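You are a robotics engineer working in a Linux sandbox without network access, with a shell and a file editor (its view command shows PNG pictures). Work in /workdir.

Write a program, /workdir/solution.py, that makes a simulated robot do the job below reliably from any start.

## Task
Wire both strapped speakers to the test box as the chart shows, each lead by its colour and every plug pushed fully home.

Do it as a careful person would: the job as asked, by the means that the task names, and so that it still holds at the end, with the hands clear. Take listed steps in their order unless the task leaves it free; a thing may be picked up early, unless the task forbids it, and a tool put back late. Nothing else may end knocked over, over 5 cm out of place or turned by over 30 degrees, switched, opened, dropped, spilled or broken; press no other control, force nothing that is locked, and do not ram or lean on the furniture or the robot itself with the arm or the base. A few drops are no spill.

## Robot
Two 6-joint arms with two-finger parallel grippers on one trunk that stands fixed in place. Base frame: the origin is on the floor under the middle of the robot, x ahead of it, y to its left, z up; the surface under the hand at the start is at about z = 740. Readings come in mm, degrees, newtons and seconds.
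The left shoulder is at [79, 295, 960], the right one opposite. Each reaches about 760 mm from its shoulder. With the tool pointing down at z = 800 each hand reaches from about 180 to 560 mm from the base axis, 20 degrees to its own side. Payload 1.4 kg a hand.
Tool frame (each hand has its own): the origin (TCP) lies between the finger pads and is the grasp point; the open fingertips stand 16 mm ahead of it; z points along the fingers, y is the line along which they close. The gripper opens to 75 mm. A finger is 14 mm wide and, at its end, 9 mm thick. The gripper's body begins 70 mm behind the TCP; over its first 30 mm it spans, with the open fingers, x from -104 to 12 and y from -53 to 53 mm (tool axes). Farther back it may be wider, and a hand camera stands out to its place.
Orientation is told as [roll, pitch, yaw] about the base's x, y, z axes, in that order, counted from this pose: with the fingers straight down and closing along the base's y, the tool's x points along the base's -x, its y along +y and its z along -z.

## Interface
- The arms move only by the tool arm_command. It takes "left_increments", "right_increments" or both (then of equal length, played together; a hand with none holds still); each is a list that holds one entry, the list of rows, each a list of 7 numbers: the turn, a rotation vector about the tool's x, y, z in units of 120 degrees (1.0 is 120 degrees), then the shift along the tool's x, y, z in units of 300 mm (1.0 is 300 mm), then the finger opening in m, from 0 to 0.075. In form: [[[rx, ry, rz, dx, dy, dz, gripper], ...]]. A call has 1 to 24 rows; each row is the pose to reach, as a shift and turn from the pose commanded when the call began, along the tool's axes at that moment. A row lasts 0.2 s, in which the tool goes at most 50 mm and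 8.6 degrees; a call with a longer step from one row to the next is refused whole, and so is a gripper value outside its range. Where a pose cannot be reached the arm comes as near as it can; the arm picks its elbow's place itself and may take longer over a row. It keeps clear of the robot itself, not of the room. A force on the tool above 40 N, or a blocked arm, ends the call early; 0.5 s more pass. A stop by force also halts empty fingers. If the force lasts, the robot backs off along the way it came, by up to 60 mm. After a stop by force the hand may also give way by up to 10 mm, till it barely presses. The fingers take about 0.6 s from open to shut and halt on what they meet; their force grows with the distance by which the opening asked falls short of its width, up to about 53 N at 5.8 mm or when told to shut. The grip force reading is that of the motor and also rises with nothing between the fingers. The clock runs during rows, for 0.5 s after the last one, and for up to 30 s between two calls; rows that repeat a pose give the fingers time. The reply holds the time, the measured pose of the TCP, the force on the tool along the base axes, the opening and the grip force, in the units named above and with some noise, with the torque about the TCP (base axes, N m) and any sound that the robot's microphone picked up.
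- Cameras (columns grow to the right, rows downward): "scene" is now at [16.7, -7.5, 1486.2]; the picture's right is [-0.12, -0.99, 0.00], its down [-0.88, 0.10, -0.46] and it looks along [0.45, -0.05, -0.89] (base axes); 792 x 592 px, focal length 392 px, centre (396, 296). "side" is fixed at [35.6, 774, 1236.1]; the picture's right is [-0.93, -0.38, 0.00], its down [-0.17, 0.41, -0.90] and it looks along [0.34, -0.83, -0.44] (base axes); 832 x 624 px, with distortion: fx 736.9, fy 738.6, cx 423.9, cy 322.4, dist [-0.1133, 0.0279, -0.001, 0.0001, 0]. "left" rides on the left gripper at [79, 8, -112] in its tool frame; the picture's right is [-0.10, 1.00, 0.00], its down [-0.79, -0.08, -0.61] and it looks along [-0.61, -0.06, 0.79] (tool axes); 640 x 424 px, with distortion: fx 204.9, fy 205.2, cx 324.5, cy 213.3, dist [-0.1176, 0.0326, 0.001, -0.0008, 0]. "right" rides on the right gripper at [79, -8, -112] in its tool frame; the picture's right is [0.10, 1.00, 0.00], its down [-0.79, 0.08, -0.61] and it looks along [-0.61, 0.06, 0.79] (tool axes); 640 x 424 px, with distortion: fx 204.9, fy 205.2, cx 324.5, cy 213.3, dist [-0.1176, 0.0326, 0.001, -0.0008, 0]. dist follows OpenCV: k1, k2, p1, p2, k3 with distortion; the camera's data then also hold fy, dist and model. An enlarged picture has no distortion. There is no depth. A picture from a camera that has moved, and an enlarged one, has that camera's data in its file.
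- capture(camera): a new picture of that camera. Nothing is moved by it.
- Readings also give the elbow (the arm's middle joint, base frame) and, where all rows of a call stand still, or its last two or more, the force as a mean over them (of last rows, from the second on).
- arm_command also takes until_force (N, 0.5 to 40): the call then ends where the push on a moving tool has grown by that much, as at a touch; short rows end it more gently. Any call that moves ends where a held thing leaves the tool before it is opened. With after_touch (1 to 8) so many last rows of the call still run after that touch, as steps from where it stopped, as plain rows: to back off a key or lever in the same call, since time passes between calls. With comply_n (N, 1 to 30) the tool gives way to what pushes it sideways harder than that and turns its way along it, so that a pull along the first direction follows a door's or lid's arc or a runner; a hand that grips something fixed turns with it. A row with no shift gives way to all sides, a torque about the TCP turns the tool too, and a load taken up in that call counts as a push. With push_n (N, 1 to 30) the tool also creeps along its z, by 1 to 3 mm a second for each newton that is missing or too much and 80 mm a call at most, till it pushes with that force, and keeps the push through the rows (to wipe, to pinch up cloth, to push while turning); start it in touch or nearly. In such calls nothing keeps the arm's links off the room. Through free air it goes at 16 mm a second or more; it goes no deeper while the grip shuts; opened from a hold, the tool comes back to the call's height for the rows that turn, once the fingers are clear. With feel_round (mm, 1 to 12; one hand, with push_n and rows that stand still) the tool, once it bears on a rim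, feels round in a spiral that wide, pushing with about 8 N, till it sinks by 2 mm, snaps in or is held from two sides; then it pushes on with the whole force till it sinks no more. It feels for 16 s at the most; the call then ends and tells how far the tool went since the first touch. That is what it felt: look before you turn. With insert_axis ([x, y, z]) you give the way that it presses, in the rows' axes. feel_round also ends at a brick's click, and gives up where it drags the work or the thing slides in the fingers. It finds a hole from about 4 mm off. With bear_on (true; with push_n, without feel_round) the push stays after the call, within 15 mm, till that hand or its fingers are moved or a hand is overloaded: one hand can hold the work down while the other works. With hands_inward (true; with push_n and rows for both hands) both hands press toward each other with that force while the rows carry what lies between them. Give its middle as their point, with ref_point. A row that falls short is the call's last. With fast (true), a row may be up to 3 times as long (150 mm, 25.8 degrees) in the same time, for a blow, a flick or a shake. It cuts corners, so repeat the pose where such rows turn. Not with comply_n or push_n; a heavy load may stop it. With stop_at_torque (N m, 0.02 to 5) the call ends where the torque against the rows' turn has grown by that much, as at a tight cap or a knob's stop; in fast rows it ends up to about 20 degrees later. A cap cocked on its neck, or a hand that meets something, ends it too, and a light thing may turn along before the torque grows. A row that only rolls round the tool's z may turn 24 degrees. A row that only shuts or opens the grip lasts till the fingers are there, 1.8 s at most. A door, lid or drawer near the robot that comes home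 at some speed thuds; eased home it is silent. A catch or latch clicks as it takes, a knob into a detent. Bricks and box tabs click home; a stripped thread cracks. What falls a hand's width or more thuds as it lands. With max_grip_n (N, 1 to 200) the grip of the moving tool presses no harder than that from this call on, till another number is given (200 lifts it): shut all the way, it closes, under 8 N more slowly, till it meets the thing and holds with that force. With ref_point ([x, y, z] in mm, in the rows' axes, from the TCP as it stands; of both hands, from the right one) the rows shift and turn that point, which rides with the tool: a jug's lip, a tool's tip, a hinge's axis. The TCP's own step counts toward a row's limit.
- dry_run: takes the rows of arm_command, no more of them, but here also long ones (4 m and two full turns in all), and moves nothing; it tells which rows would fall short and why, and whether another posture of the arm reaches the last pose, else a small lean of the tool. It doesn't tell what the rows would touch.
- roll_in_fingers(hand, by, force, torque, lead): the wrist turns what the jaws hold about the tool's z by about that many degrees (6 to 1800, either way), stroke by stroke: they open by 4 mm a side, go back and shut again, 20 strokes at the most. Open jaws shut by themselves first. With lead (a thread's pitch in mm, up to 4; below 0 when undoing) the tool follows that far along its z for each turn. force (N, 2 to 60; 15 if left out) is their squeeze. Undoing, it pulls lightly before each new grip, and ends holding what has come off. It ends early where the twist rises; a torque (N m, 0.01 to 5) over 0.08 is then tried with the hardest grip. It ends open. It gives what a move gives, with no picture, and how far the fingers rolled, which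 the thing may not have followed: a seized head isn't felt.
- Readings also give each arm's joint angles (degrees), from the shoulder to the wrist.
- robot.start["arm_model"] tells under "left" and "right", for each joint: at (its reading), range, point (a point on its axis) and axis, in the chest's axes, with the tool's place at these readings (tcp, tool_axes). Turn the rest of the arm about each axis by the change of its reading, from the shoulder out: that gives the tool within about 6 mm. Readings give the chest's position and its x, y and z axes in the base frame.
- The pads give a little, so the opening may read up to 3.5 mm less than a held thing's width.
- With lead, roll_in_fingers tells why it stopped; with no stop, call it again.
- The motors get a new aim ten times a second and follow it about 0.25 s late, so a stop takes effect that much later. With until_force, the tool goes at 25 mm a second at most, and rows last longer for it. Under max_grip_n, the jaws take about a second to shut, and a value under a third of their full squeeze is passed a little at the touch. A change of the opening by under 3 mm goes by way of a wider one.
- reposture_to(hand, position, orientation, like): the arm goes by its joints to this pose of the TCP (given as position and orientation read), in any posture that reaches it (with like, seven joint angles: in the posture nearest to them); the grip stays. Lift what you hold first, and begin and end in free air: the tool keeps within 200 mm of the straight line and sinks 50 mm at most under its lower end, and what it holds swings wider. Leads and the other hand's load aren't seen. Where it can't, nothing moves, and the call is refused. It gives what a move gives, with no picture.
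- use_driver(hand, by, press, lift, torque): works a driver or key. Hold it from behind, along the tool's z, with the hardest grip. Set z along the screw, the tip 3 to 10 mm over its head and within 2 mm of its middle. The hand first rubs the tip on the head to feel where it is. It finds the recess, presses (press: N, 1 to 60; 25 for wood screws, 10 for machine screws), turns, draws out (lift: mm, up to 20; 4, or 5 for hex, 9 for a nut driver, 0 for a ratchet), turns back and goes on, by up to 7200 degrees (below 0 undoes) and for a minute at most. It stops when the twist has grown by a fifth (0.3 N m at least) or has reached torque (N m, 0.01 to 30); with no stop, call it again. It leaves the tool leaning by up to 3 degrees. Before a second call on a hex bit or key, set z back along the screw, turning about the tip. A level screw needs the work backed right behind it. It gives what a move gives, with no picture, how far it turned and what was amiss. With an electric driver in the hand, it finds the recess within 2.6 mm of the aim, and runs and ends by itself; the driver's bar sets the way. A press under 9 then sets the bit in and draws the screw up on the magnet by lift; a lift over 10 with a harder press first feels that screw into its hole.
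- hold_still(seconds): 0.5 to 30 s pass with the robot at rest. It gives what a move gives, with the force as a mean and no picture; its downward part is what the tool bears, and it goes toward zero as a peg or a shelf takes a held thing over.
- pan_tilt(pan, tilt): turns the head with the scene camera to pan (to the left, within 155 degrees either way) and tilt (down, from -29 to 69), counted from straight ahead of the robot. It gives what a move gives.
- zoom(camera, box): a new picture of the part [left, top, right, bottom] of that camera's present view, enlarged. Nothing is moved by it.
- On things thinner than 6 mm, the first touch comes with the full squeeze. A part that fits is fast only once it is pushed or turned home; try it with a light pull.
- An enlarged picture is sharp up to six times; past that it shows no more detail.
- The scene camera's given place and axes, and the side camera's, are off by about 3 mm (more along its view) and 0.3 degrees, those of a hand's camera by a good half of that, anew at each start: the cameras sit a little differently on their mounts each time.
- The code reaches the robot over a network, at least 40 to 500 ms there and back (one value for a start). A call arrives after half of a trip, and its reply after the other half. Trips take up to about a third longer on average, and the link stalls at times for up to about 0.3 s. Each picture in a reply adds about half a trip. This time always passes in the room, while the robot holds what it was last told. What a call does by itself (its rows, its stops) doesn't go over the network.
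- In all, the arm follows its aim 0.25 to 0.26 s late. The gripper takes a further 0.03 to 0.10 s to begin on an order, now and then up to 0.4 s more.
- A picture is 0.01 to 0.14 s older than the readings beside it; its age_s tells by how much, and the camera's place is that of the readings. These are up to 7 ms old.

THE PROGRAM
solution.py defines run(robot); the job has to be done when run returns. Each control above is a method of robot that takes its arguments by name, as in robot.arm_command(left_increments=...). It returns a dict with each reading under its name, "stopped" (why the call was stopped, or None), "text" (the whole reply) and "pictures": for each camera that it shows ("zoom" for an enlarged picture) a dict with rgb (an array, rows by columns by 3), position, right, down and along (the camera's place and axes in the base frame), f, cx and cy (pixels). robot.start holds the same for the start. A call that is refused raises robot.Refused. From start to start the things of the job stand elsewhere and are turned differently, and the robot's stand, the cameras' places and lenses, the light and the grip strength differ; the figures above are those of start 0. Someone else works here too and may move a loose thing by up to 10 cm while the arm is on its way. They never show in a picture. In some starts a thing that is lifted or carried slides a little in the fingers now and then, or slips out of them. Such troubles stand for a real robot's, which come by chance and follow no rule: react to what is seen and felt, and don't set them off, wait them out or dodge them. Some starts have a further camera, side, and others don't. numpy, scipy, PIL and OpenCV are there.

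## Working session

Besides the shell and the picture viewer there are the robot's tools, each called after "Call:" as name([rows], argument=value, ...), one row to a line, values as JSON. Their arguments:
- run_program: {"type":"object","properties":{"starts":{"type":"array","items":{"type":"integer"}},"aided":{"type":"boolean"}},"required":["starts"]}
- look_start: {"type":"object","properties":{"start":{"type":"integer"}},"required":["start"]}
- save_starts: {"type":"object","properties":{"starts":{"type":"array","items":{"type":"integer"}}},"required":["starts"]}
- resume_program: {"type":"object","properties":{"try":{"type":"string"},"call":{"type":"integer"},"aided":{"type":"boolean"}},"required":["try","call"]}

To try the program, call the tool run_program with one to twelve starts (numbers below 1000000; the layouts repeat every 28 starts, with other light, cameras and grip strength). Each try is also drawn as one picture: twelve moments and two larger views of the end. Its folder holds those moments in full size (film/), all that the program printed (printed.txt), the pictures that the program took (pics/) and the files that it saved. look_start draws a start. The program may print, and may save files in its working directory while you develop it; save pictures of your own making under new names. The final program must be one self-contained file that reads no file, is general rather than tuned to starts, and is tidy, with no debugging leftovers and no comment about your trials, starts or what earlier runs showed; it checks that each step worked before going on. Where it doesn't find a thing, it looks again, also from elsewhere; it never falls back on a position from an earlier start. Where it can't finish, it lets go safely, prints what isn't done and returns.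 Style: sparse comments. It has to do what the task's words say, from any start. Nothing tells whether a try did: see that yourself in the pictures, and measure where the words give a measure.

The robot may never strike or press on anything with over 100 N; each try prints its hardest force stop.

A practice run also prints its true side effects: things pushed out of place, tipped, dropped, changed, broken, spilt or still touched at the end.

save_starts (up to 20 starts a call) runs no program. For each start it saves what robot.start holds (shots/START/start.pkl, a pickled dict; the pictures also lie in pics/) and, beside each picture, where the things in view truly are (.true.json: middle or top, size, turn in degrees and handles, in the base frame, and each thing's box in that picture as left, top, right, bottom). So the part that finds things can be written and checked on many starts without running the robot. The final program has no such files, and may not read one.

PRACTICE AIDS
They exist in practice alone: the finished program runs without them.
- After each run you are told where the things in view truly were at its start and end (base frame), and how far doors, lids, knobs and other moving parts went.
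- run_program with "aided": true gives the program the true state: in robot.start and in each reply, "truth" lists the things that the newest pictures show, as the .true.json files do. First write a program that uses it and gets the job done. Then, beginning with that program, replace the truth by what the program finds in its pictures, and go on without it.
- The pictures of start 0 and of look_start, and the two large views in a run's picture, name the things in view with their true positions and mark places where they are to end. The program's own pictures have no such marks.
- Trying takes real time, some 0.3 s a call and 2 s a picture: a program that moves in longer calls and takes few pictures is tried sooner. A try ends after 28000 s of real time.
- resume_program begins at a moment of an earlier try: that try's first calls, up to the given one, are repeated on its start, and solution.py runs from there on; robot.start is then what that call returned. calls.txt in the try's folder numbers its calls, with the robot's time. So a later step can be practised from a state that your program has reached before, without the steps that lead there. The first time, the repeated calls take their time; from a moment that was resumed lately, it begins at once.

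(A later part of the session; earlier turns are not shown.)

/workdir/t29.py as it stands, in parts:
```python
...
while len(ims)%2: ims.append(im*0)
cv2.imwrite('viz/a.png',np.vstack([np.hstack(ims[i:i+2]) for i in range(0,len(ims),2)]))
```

Call:
run_program(starts=[301,458,612,777,903,1034,1190,1345,1511,1666,1820,1999])

```text
start 301: the program ran to its end; ended at 821 s after 837 calls; force stops 1, the hardest at 40 N; side effects: none; picture: runs/031_start301/film.png
truly, at the start (base frame, mm): green audio lead middle [414.0, -285.0, 743.0]; green audio plug middle [322.0, -138.0, 747.0], turned -31.0 degrees; green audio plug middle [363.0, -119.0, 747.0], turned -31.0 degrees; blue audio lead middle [455.0, 358.0, 743.0]; blue audio plug middle [416.0, 207.0, 747.0], turned -74.0 degrees; blue audio plug middle [452.0, 182.0, 747.0], turned 79.0 degrees; red power lead middle [363.0, 263.0, 743.0]; red power plug middle [389.0, 102.0, 747.0], turned 79.0 degrees; red power plug middle [433.0, 103.0, 747.0], turned 108.0 degrees; yellow power lead middle [506.0, -74.0, 743.0]; yellow power plug middle [471.0, 85.0, 747.0], turned 111.0 degrees; yellow power plug middle [513.0, 99.0, 747.0], turned 104.0 degrees
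truly, at the end (base frame, mm): green audio lead middle [434.0, 156.0, 772.0]; green audio plug middle [537.0, 75.0, 787.0], turned -72.0 degrees; green audio plug middle [538.0, 343.0, 788.0], turned 94.0 degrees; blue audio lead middle [440.0, 9.0, 757.0]; blue audio plug middle [538.0, -205.0, 788.0], turned -72.0 degrees; blue audio plug middle [538.0, 165.0, 788.0], turned -97.0 degrees; red power lead middle [396.0, 134.0, 755.0]; red power plug middle [536.0, 15.0, 788.0], turned -112.0 degrees; red power plug middle [536.0, 287.0, 788.0], turned 174.0 degrees; yellow power lead middle [459.0, -73.0, 768.0]; yellow power plug middle [535.0, -264.0, 788.0], turned -31.0 degrees; yellow power plug middle [535.0, -75.0, 788.0], turned -108.0 degrees
Trying again: another lead hung on the yellow plug
Trying again: the fingers don't get down to the green plug
All eight plugs are home.

start 458: the program ran to its end; ended at 1010 s after 821 calls; force stops 2, the hardest at 40 N; side effects: none; picture: runs/031_start458/film.png
truly, at the start (base frame, mm): green audio lead middle [345.0, -263.0, 744.0]; green audio plug middle [269.0, -108.0, 747.0], turned -68.0 degrees; green audio plug middle [307.0, -96.0, 747.0], turned -86.0 degrees; blue audio lead middle [266.0, 273.0, 742.0]; blue audio plug middle [352.0, 122.0, 747.0], turned -127.0 degrees; blue audio plug middle [388.0, 149.0, 747.0], turned -144.0 degrees; red power lead middle [231.0, 179.0, 742.0]; red power plug middle [269.0, 11.0, 747.0], turned -164.0 degrees; red power plug middle [310.0, 26.0, 747.0], turned -176.0 degrees; yellow power lead middle [299.0, -192.0, 743.0]; yellow power plug middle [374.0, -38.0, 747.0], turned 68.0 degrees; yellow power plug middle [411.0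, -62.0, 747.0], turned 87.0 degrees
truly, at the end (base frame, mm): green audio lead middle [390.0, 117.0, 769.0]; green audio plug middle [488.0, 343.0, 788.0], turned 70.0 degrees; green audio plug middle [488.0, 75.0, 788.0], turned 49.0 degrees; blue audio lead middle [361.0, 2.0, 761.0]; blue audio plug middle [488.0, -205.0, 788.0], turned -122.0 degrees; blue audio plug middle [488.0, 165.0, 788.0], turned -146.0 degrees; red power lead middle [351.0, 150.0, 758.0]; red power plug middle [486.0, 287.0, 788.0], turned 104.0 degrees; red power plug middle [485.0, 15.0, 788.0], turned -74.0 degrees; yellow power lead middle [372.0, -95.0, 762.0]; yellow power plug middle [486.0, -264.0, 788.0], turned 78.0 degrees; yellow power plug middle [485.0, -75.0, 788.0], turned -45.0 degrees
Trying again: the fingers don't get down to the blue plug
All eight plugs are home.

start 612: the program ran to its end; ended at 699 s after 559 calls; force stops 0; side effects: none; picture: runs/031_start612/film.png
truly, at the start (base frame, mm): green audio lead middle [306.0, -287.0, 743.0]; green audio plug middle [284.0, -114.0, 747.0], turned -55.0 degrees; green audio plug middle [328.0, -114.0, 747.0], turned -55.0 degrees; blue audio lead middle [466.0, 231.0, 743.0]; blue audio plug middle [449.0, 58.0, 747.0], turned -55.0 degrees; blue audio plug middle [493.0, 59.0, 747.0], turned -58.0 degrees; red power lead middle [349.0, 240.0, 743.0]; red power plug middle [343.0, 68.0, 747.0], turned 56.0 degrees; red power plug middle [387.0, 73.0, 747.0], turned 55.0 degrees; yellow power lead middle [405.0, -181.0, 743.0]; yellow power plug middle [405.0, -8.0, 747.0], turned 74.0 degrees; yellow power plug middle [441.0, -34.0, 747.0], turned 23.0 degrees; radio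 module middle [25.0, 680.0, 760.0], turned 0.0 degrees
truly, at the end (base frame, mm): green audio lead middle [382.0, 155.0, 758.0]; green audio plug middle [538.0, 293.0, 788.0], turned 139.0 degrees; green audio plug middle [538.0, 25.0, 788.0], turned -90.0 degrees; blue audio lead middle [428.0, -65.0, 759.0]; blue audio plug middle [538.0, 115.0, 788.0], turned -97.0 degrees; blue audio plug middle [538.0, -255.0, 788.0], turned 57.0 degrees; red power lead middle [383.0, 105.0, 758.0]; red power plug middle [536.0, -35.0, 788.0], turned -56.0 degrees; red power plug middle [536.0, 237.0, 788.0], turned -105.0 degrees; yellow power lead middle [428.0, -270.0, 758.0]; yellow power plug middle [536.0, -315.0, 788.0], turned 130.0 degrees; yellow power plug middle [536.0, -125.0, 788.0], turned -126.0 degrees; radio module middle [25.0, 680.0, 760.0], turned 0.0 degrees
All eight plugs are home.

start 777: the program ran to its end; ended at 943 s after 745 calls; force stops 2, the hardest at 40 N; side effects: none; picture: runs/031_start777/film.png
truly, at the start (base frame, mm): green audio lead middle [414.0, -285.0, 743.0]; green audio plug middle [322.0, -138.0, 747.0], turned -31.0 degrees; green audio plug middle [363.0, -119.0, 747.0], turned -31.0 degrees; blue audio lead middle [455.0, 358.0, 743.0]; blue audio plug middle [416.0, 207.0, 747.0], turned -74.0 degrees; blue audio plug middle [452.0, 182.0, 747.0], turned 79.0 degrees; red power lead middle [363.0, 263.0, 743.0]; red power plug middle [389.0, 102.0, 747.0], turned 79.0 degrees; red power plug middle [433.0, 103.0, 747.0], turned 108.0 degrees; yellow power lead middle [506.0, -74.0, 743.0]; yellow power plug middle [471.0, 85.0, 747.0], turned 111.0 degrees; yellow power plug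 middle [513.0, 99.0, 747.0], turned 104.0 degrees; radio module middle [25.0, 730.0, 760.0], turned 0.0 degrees
truly, at the end (base frame, mm): green audio lead middle [391.0, 170.0, 757.0]; green audio plug middle [538.0, 343.0, 788.0], turned -69.0 degrees; green audio plug middle [538.0, 75.0, 788.0], turned -88.0 degrees; blue audio lead middle [440.0, -4.0, 768.0]; blue audio plug middle [538.0, -205.0, 788.0], turned 85.0 degrees; blue audio plug middle [538.0, 165.0, 788.0], turned -97.0 degrees; red power lead middle [400.0, 127.0, 760.0]; red power plug middle [536.0, 15.0, 788.0], turned -40.0 degrees; red power plug middle [536.0, 287.0, 788.0], turned -23.0 degrees; yellow power lead middle [418.0, -91.0, 777.0]; yellow power plug middle [536.0, -75.0, 788.0], turned -123.0 degrees; yellow power plug middle [536.0, -265.0, 788.0], turned -4.0 degrees; radio module middle [25.0, 730.0, 760.0], turned 0.0 degrees
All eight plugs are home.

start 903: the program ran to its end; ended at 1589 s after 1748 calls; force stops 0; side effects: none; picture: runs/031_start903/film.png
truly, at the start (base frame, mm): green audio lead middle [226.0, -333.0, 743.0]; green audio plug middle [211.0, -159.0, 747.0], turned -91.0 degrees; green audio plug middle [255.0, -162.0, 747.0], turned -91.0 degrees; blue audio lead middle [416.0, 146.0, 777.0]; blue audio plug middle [336.0, 11.0, 747.0], turned 109.0 degrees; blue audio plug middle [373.0, -14.0, 747.0], turned 72.0 degrees; red power lead middle [286.0, 188.0, 743.0]; red power plug middle [191.0, 45.0, 747.0], turned 24.0 degrees; red power plug middle [231.0, 26.0, 747.0], turned 23.0 degrees; yellow power lead middle [229.0, -217.0, 743.0]; yellow power plug middle [253.0, -47.0, 747.0], turned 0.0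 degrees; yellow power plug middle [296.0, -58.0, 747.0], turned 40.0 degrees; wiring chart middle [705.0, -147.0, 873.0], turned -90.0 degrees
truly, at the end (base frame, mm): green audio lead middle [358.0, 36.0, 771.0]; green audio plug middle [438.0, 243.0, 788.0], turned 90.0 degrees; green audio plug middle [438.0, -25.0, 788.0], turned 2.0 degrees; blue audio lead middle [340.0, -63.0, 766.0]; blue audio plug middle [438.0, 65.0, 788.0], turned -90.0 degrees; blue audio plug middle [438.0, -305.0, 788.0], turned -90.0 degrees; red power lead middle [290.0, 41.0, 755.0]; red power plug middle [436.0, -85.0, 788.0], turned -104.0 degrees; red power plug middle [436.0, 187.0, 788.0], turned -171.0 degrees; yellow power lead middle [361.0, -160.0, 776.0]; yellow power plug middle [436.0, -365.0, 788.0], turned 87.0 degrees; yellow power plug middle [436.0, -175.0, 788.0], turned 29.0 degrees
Trying again: the blue plug has shifted in the fingers
Trying again: another lead hung on the blue plug
Trying again: another lead hung on the blue plug
Trying again: the blue plug has shifted in the fingers
Trying again: the right arm was stopped: out of reach
Trying again: the green plug has shifted in the fingers
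All eight plugs are home.

start 1034: the program ran to its end; ended at 920 s after 870 calls; force stops 1, the hardest at 40 N; side effects: none; picture: runs/031_start1034/film.png
truly, at the start (base frame, mm): green audio lead middle [382.0, -279.0, 743.0]; green audio plug middle [324.0, -116.0, 747.0], turned 101.0 degrees; green audio plug middle [354.0, -114.0, 747.0], turned -62.0 degrees; blue audio lead middle [397.0, 360.0, 743.0]; blue audio plug middle [456.0, 196.0, 747.0], turned -54.0 degrees; blue audio plug middle [495.0, 216.0, 747.0], turned 119.0 degrees; red power lead middle [344.0, 228.0, 743.0]; red power plug middle [307.0, 61.0, 747.0], turned -54.0 degrees; red power plug middle [351.0, 56.0, 747.0], turned 84.0 degrees; yellow power lead middle [442.0, -94.0, 743.0]; yellow power plug middle [467.0, 75.0, 747.0], turned -135.0 degrees; yellow power plug middle [509.0, 64.0, 747.0], turned 82.0 degrees
truly, at the end (base frame, mm): green audio lead middle [444.0, 118.0, 760.0]; green audio plug middle [538.0, 342.0, 788.0], turned -80.0 degrees; green audio plug middle [538.0, 75.0, 788.0], turned -82.0 degrees; blue audio lead middle [421.0, 6.0, 756.0]; blue audio plug middle [538.0, -205.0, 788.0], turned -114.0 degrees; blue audio plug middle [538.0, 165.0, 788.0], turned -167.0 degrees; red power lead middle [435.0, 107.0, 761.0]; red power plug middle [536.0, 15.0, 788.0], turned -90.0 degrees; red power plug middle [536.0, 287.0, 788.0], turned 99.0 degrees; yellow power lead middle [444.0, -73.0, 761.0]; yellow power plug middle [536.0, -75.0, 788.0], turned -57.0 degrees; yellow power plug middle [536.0, -265.0, 788.0], turned 80.0 degrees
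Trying again: the left arm was stopped: out of reach
All eight plugs are home.

start 1190: the program ran to its end; ended at 568 s after 547 calls; force stops 0; side effects: none; picture: runs/031_start1190/film.png
truly, at the start (base frame, mm): green audio lead middle [221.0, -282.0, 741.0]; green audio plug middle [275.0, -117.0, 747.0], turned -19.0 degrees; green audio plug middle [315.0, -136.0, 747.0], turned -26.0 degrees; blue audio lead middle [299.0, 102.0, 743.0]; blue audio plug middle [391.0, -48.0, 747.0], turned 118.0 degrees; blue audio plug middle [423.0, -17.0, 747.0], turned -30.0 degrees; red power lead middle [323.0, 197.0, 743.0]; red power plug middle [245.0, 44.0, 747.0], turned -108.0 degrees; red power plug middle [287.0, 30.0, 747.0], turned 8.0 degrees; yellow power lead middle [419.0, -344.0, 743.0]; yellow power plug middle [408.0, -173.0, 747.0], turned 101.0 degrees; yellow power plug middle [452.0, -176.0, 747.0], turned 131.0 degrees
truly, at the end (base frame, mm): green audio lead middle [333.0, 89.0, 758.0]; green audio plug middle [488.0, 243.0, 788.0], turned 71.0 degrees; green audio plug middle [488.0, -25.0, 788.0], turned -79.0 degrees; blue audio lead middle [395.0, -57.0, 764.0]; blue audio plug middle [488.0, -305.0, 788.0], turned -96.0 degrees; blue audio plug middle [488.0, 65.0, 788.0], turned -143.0 degrees; red power lead middle [341.0, 56.0, 757.0]; red power plug middle [486.0, -85.0, 788.0], turned -98.0 degrees; red power plug middle [486.0, 187.0, 788.0], turned -158.0 degrees; yellow power lead middle [335.0, -268.0, 758.0]; yellow power plug middle [486.0, -365.0, 788.0], turned 106.0 degrees; yellow power plug middle [486.0, -175.0, 788.0], turned -80.0 degrees; radio module middle [-25.0, 630.0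, 760.0], turned 0.0 degrees
All eight plugs are home.

start 1345: the program ran to its end; ended at 836 s after 791 calls; force stops 1, the hardest at 40 N; side effects: none; picture: runs/031_start1345/film.png
truly, at the start (base frame, mm): green audio lead middle [337.0, -103.0, 744.0]; green audio plug middle [222.0, 20.0, 747.0], turned 117.0 degrees; green audio plug middle [259.0, 44.0, 747.0], turned 165.0 degrees; blue audio lead middle [260.0, 239.0, 743.0]; blue audio plug middle [344.0, 87.0, 747.0], turned 128.0 degrees; blue audio plug middle [379.0, 113.0, 747.0], turned -35.0 degrees; red power lead middle [297.0, 270.0, 743.0]; red power plug middle [242.0, 99.0, 747.0], turned -101.0 degrees; red power plug middle [289.0, 109.0, 747.0], turned -93.0 degrees; yellow power lead middle [281.0, -196.0, 743.0]; yellow power plug middle [278.0, -25.0, 747.0], turned 89.0 degrees; yellow power plug middle [321.0, -29.0, 747.0], turned 132.0 degrees; wiring chart middle [701.0, 75.0, 873.0], turned -93.0 degrees
truly, at the end (base frame, mm): green audio lead middle [364.0, 106.0, 774.0]; green audio plug middle [438.0, 342.0, 788.0], turned 71.0 degrees; green audio plug middle [438.0, 75.0, 788.0], turned -76.0 degrees; blue audio lead middle [320.0, 13.0, 762.0]; blue audio plug middle [438.0, -205.0, 788.0], turned -178.0 degrees; blue audio plug middle [438.0, 165.0, 788.0], turned -142.0 degrees; red power lead middle [305.0, 101.0, 758.0]; red power plug middle [436.0, 15.0, 788.0], turned -143.0 degrees; red power plug middle [436.0, 287.0, 787.0], turned 167.0 degrees; yellow power lead middle [332.0, -92.0, 766.0]; yellow power plug middle [436.0, -75.0, 788.0], turned -66.0 degrees; yellow power plug middle [436.0, -265.0, 788.0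], turned 84.0 degrees
All eight plugs are home.

start 1511: the program ran to its end; ended at 1032 s after 929 calls; force stops 0; side effects: none; picture: runs/031_start1511/film.png
truly, at the start (base frame, mm): green audio lead middle [324.0, -302.0, 743.0]; green audio plug middle [265.0, -138.0, 747.0], turned -43.0 degrees; green audio plug middle [308.0, -129.0, 747.0], turned -43.0 degrees; blue audio lead middle [449.0, 207.0, 743.0]; blue audio plug middle [412.0, 38.0, 747.0], turned -62.0 degrees; blue audio plug middle [456.0, 34.0, 747.0], turned -65.0 degrees; red power lead middle [234.0, 107.0, 742.0]; red power plug middle [307.0, -49.0, 747.0], turned -155.0 degrees; red power plug middle [344.0, -25.0, 747.0], turned -158.0 degrees; yellow power lead middle [414.0, -324.0, 743.0]; yellow power plug middle [372.0, -158.0, 747.0], turned 111.0 degrees; yellow power plug middle [416.0, -153.0, 747.0], turned 142.0 degrees
truly, at the end (base frame, mm): green audio lead middle [413.0, 7.0, 774.0]; green audio plug middle [488.0, 242.0, 788.0], turned 55.0 degrees; green audio plug middle [488.0, -25.0, 788.0], turned -94.0 degrees; blue audio lead middle [385.0, -111.0, 764.0]; blue audio plug middle [488.0, 65.0, 788.0], turned -102.0 degrees; blue audio plug middle [488.0, -305.0, 788.0], turned -148.0 degrees; red power lead middle [334.0, 52.0, 755.0]; red power plug middle [486.0, -85.0, 788.0], turned 121.0 degrees; red power plug middle [486.0, 187.0, 788.0], turned -175.0 degrees; yellow power lead middle [380.0, -201.0, 763.0]; yellow power plug middle [486.0, -175.0, 788.0], turned -91.0 degrees; yellow power plug middle [486.0, -365.0, 788.0], turned 86.0 degrees; radio module middle [-25.0, 630.0, 760.0], turned 0.0 degrees
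Trying again: another lead hung on the red plug
All eight plugs are home.

start 1666: the program ran to its end; ended at 699 s after 507 calls; force stops 0; side effects: none; picture: runs/031_start1666/film.png
truly, at the start (base frame, mm): green audio lead middle [221.0, -282.0, 741.0]; green audio plug middle [275.0, -117.0, 747.0], turned -19.0 degrees; green audio plug middle [315.0, -136.0, 747.0], turned -26.0 degrees; blue audio lead middle [299.0, 102.0, 743.0]; blue audio plug middle [391.0, -48.0, 747.0], turned 118.0 degrees; blue audio plug middle [423.0, -17.0, 747.0], turned -30.0 degrees; red power lead middle [323.0, 197.0, 743.0]; red power plug middle [245.0, 44.0, 747.0], turned -108.0 degrees; red power plug middle [287.0, 30.0, 747.0], turned 8.0 degrees; yellow power lead middle [419.0, -344.0, 743.0]; yellow power plug middle [408.0, -173.0, 747.0], turned 101.0 degrees; yellow power plug middle [452.0, -176.0, 747.0], turned 131.0 degrees
truly, at the end (base frame, mm): green audio lead middle [333.0, 88.0, 758.0]; green audio plug middle [488.0, 243.0, 788.0], turned 72.0 degrees; green audio plug middle [488.0, -25.0, 788.0], turned -64.0 degrees; blue audio lead middle [396.0, -56.0, 764.0]; blue audio plug middle [488.0, -305.0, 788.0], turned 133.0 degrees; blue audio plug middle [488.0, 65.0, 788.0], turned -98.0 degrees; red power lead middle [341.0, 55.0, 757.0]; red power plug middle [486.0, -85.0, 788.0], turned -110.0 degrees; red power plug middle [486.0, 187.0, 788.0], turned 120.0 degrees; yellow power lead middle [336.0, -268.0, 758.0]; yellow power plug middle [485.0, -365.0, 788.0], turned 132.0 degrees; yellow power plug middle [486.0, -175.0, 788.0], turned -105.0 degrees; radio module middle [-25.0, 630.0, 760.0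], turned 0.0 degrees
All eight plugs are home.

start 1820: the program ran to its end; ended at 681 s after 548 calls; force stops 0; side effects: none; picture: runs/031_start1820/film.png
truly, at the start (base frame, mm): green audio lead middle [266.0, -272.0, 743.0]; green audio plug middle [247.0, -99.0, 747.0], turned -56.0 degrees; green audio plug middle [291.0, -100.0, 747.0], turned -56.0 degrees; blue audio lead middle [297.0, 210.0, 744.0]; blue audio plug middle [386.0, 65.0, 747.0], turned -49.0 degrees; blue audio plug middle [427.0, 89.0, 747.0], turned 110.0 degrees; red power lead middle [336.0, 157.0, 744.0]; red power plug middle [248.0, 9.0, 747.0], turned -59.0 degrees; red power plug middle [291.0, -7.0, 747.0], turned 173.0 degrees; yellow power lead middle [435.0, -183.0, 743.0]; yellow power plug middle [393.0, -16.0, 747.0], turned 111.0 degrees; yellow power plug middle [437.0, -11.0, 747.0], turned 142.0 degrees
truly, at the end (base frame, mm): green audio lead middle [331.0, 202.0, 758.0]; green audio plug middle [488.0, 343.0, 788.0], turned -12.0 degrees; green audio plug middle [488.0, 75.0, 788.0], turned -95.0 degrees; blue audio lead middle [423.0, 5.0, 766.0]; blue audio plug middle [488.0, -205.0, 788.0], turned 76.0 degrees; blue audio plug middle [488.0, 165.0, 788.0], turned -119.0 degrees; red power lead middle [407.0, 107.0, 770.0]; red power plug middle [486.0, 15.0, 788.0], turned -90.0 degrees; red power plug middle [486.0, 286.0, 788.0], turned 100.0 degrees; yellow power lead middle [337.0, -168.0, 763.0]; yellow power plug middle [486.0, -265.0, 788.0], turned -97.0 degrees; yellow power plug middle [486.0, -75.0, 788.0], turned -90.0 degrees
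All eight plugs are home.

start 1999: the program ran to its end; ended at 612 s after 565 calls; force stops 0; side effects: none; picture: runs/031_start1999/film.png
truly, at the start (base frame, mm): green audio lead middle [235.0, -382.0, 742.0]; green audio plug middle [271.0, -212.0, 747.0], turned -19.0 degrees; green audio plug middle [313.0, -227.0, 747.0], turned -22.0 degrees; blue audio lead middle [415.0, 157.0, 743.0]; blue audio plug middle [387.0, 5.0, 747.0], turned -75.0 degrees; blue audio plug middle [425.0, -17.0, 747.0], turned 83.0 degrees; red power lead middle [281.0, 197.0, 743.0]; red power plug middle [284.0, 26.0, 747.0], turned 59.0 degrees; red power plug middle [327.0, 32.0, 747.0], turned 58.0 degrees; yellow power lead middle [392.0, -271.0, 743.0]; yellow power plug middle [343.0, -107.0, 747.0], turned 114.0 degrees; yellow power plug middle [386.0, -100.0, 747.0], turned 144.0 degrees
truly, at the end (base frame, mm): green audio lead middle [332.0, 90.0, 759.0]; green audio plug middle [488.0, 243.0, 788.0], turned 57.0 degrees; green audio plug middle [488.0, -25.0, 788.0], turned -78.0 degrees; blue audio lead middle [378.0, -114.0, 757.0]; blue audio plug middle [488.0, 65.0, 788.0], turned 157.0 degrees; blue audio plug middle [488.0, -305.0, 788.0], turned 131.0 degrees; red power lead middle [335.0, 70.0, 758.0]; red power plug middle [485.0, -85.0, 789.0], turned -46.0 degrees; red power plug middle [486.0, 187.0, 788.0], turned 128.0 degrees; yellow power lead middle [412.0, -331.0, 761.0]; yellow power plug middle [486.0, -175.0, 788.0], turned -122.0 degrees; yellow power plug middle [486.0, -365.0, 788.0], turned 128.0 degrees; radio module middle [-25.0, 630.0, 760.0], turned 0.0 degrees
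All eight plugs are home.
```

```bash
cd /workdir; python - <<'E'
import glob,cv2,numpy as np
rows=[]
for s in (301,458,1999):
    f=sorted(glob.glob(f'runs/031_start{s}/pics/*zoom*.png'),key=lambda p:int(p.split('/')[-1].split('_')[0]))[-8:]
    ims=[]
    for p in f:
        im=cv2.imread(p); h,w=im.shape[:2]; c=im[h//2-90:h//2+150,w//2-100:w//2+100].copy()
        cv2.putText(c,f'{s} '+p.split('/')[-1][:3],(2,14),0,0.5,(255,255,255),1); ims.append(c)
    rows.append(np.hstack(ims))
cv2.imwrite('viz/a.png',np.vstack(rows))
E
```

```text
(no output)
```

View /workdir/viz/a.png

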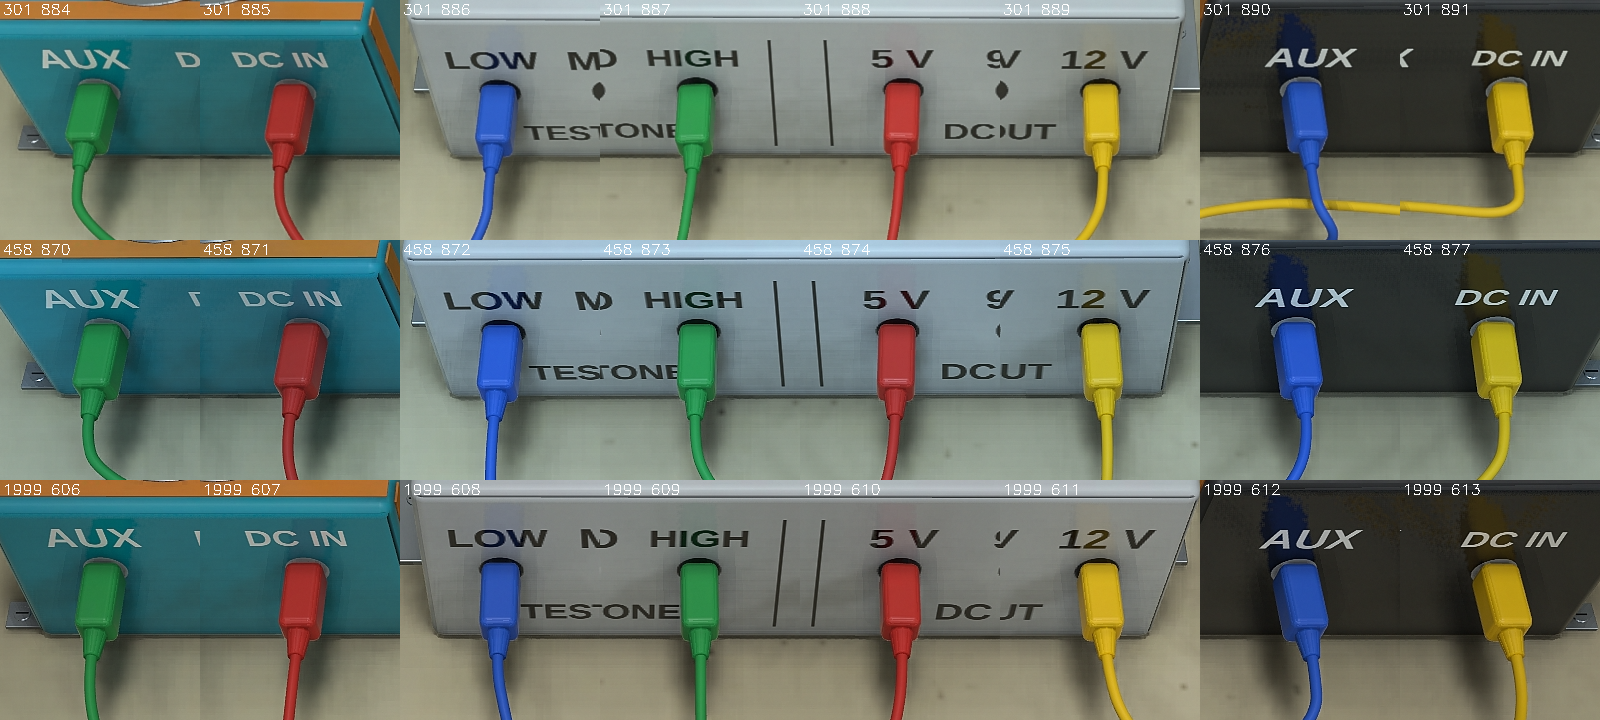

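View /workdir/runs/031_start903/film.png

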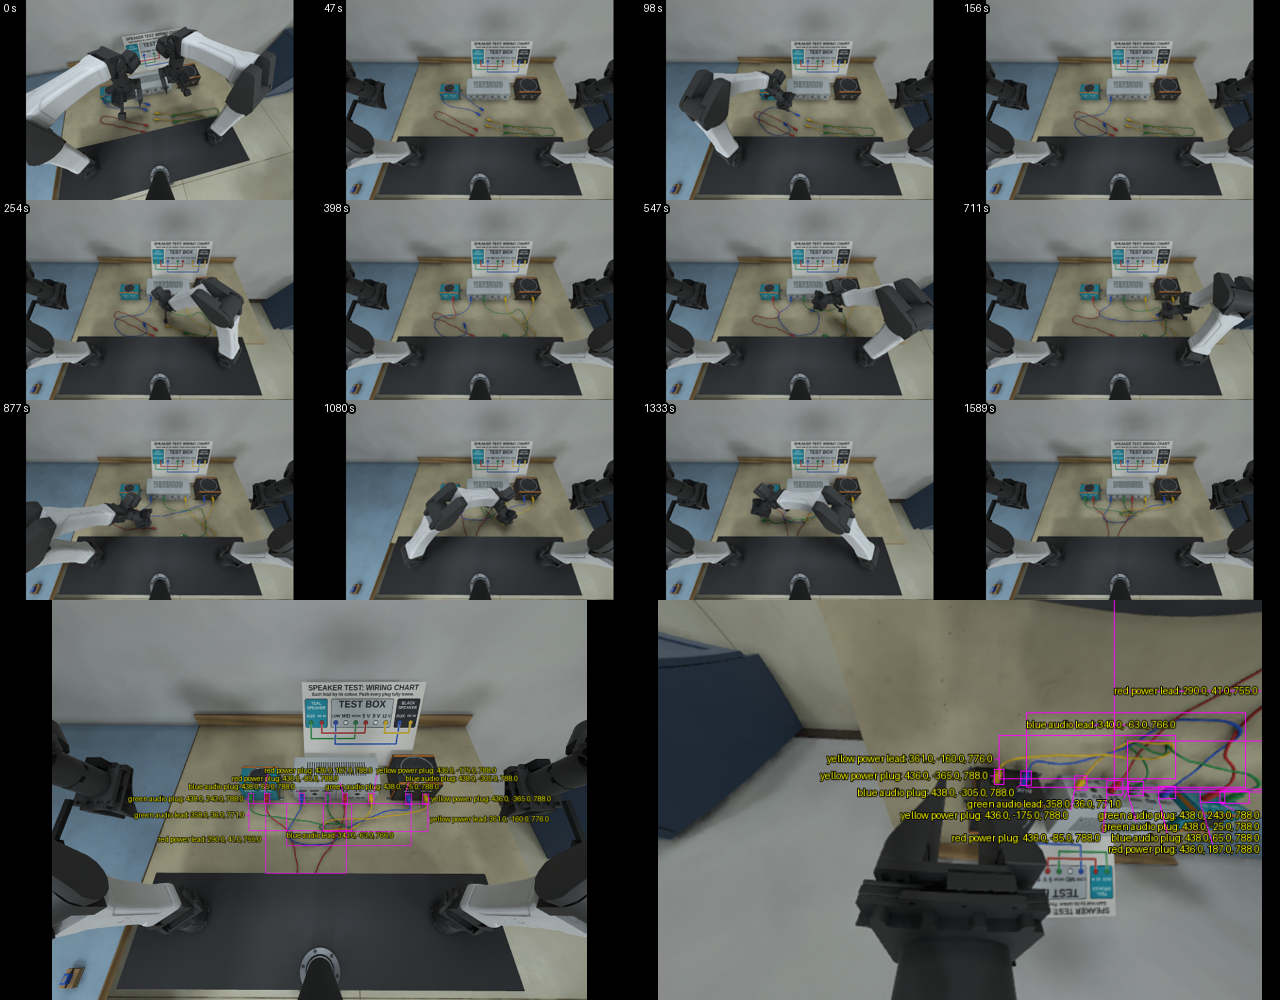

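```bash
cd /workdir && md5sum solution.py final_v11.py; ls runs/031_start903; sed -n '100,102p' runs/031_start903/calls.txt | cut -c1-300; for d in runs/031_*; do echo "$(basename $d): $(cat $d/*.txt | grep -o -i -E 'pop|thud|blocked|left the tool|passed its limit' | sort | uniq -c | tr -s ' \n' ' ')"; done; grep -h -i -E "limit|blocked|stopped" runs/031_*/calls.txt | cut -c1-220 | head -14
```

```text
fee7262b33d0d9c0afc495f6c112f9e1  solution.py
fee7262b33d0d9c0afc495f6c112f9e1  final_v11.py
calls.txt
film
film.png
pics
printed.txt
solution.py
100 98.9 s arm_command
101 99.0 s zoom
102 100.8 s arm_command
031_start1034: 
031_start1190: 
031_start1345: 
031_start1511: 
031_start1666: 
031_start1820: 
031_start1999: 
031_start301: 
031_start458: 
031_start612: 
031_start777: 
031_start903: 
```

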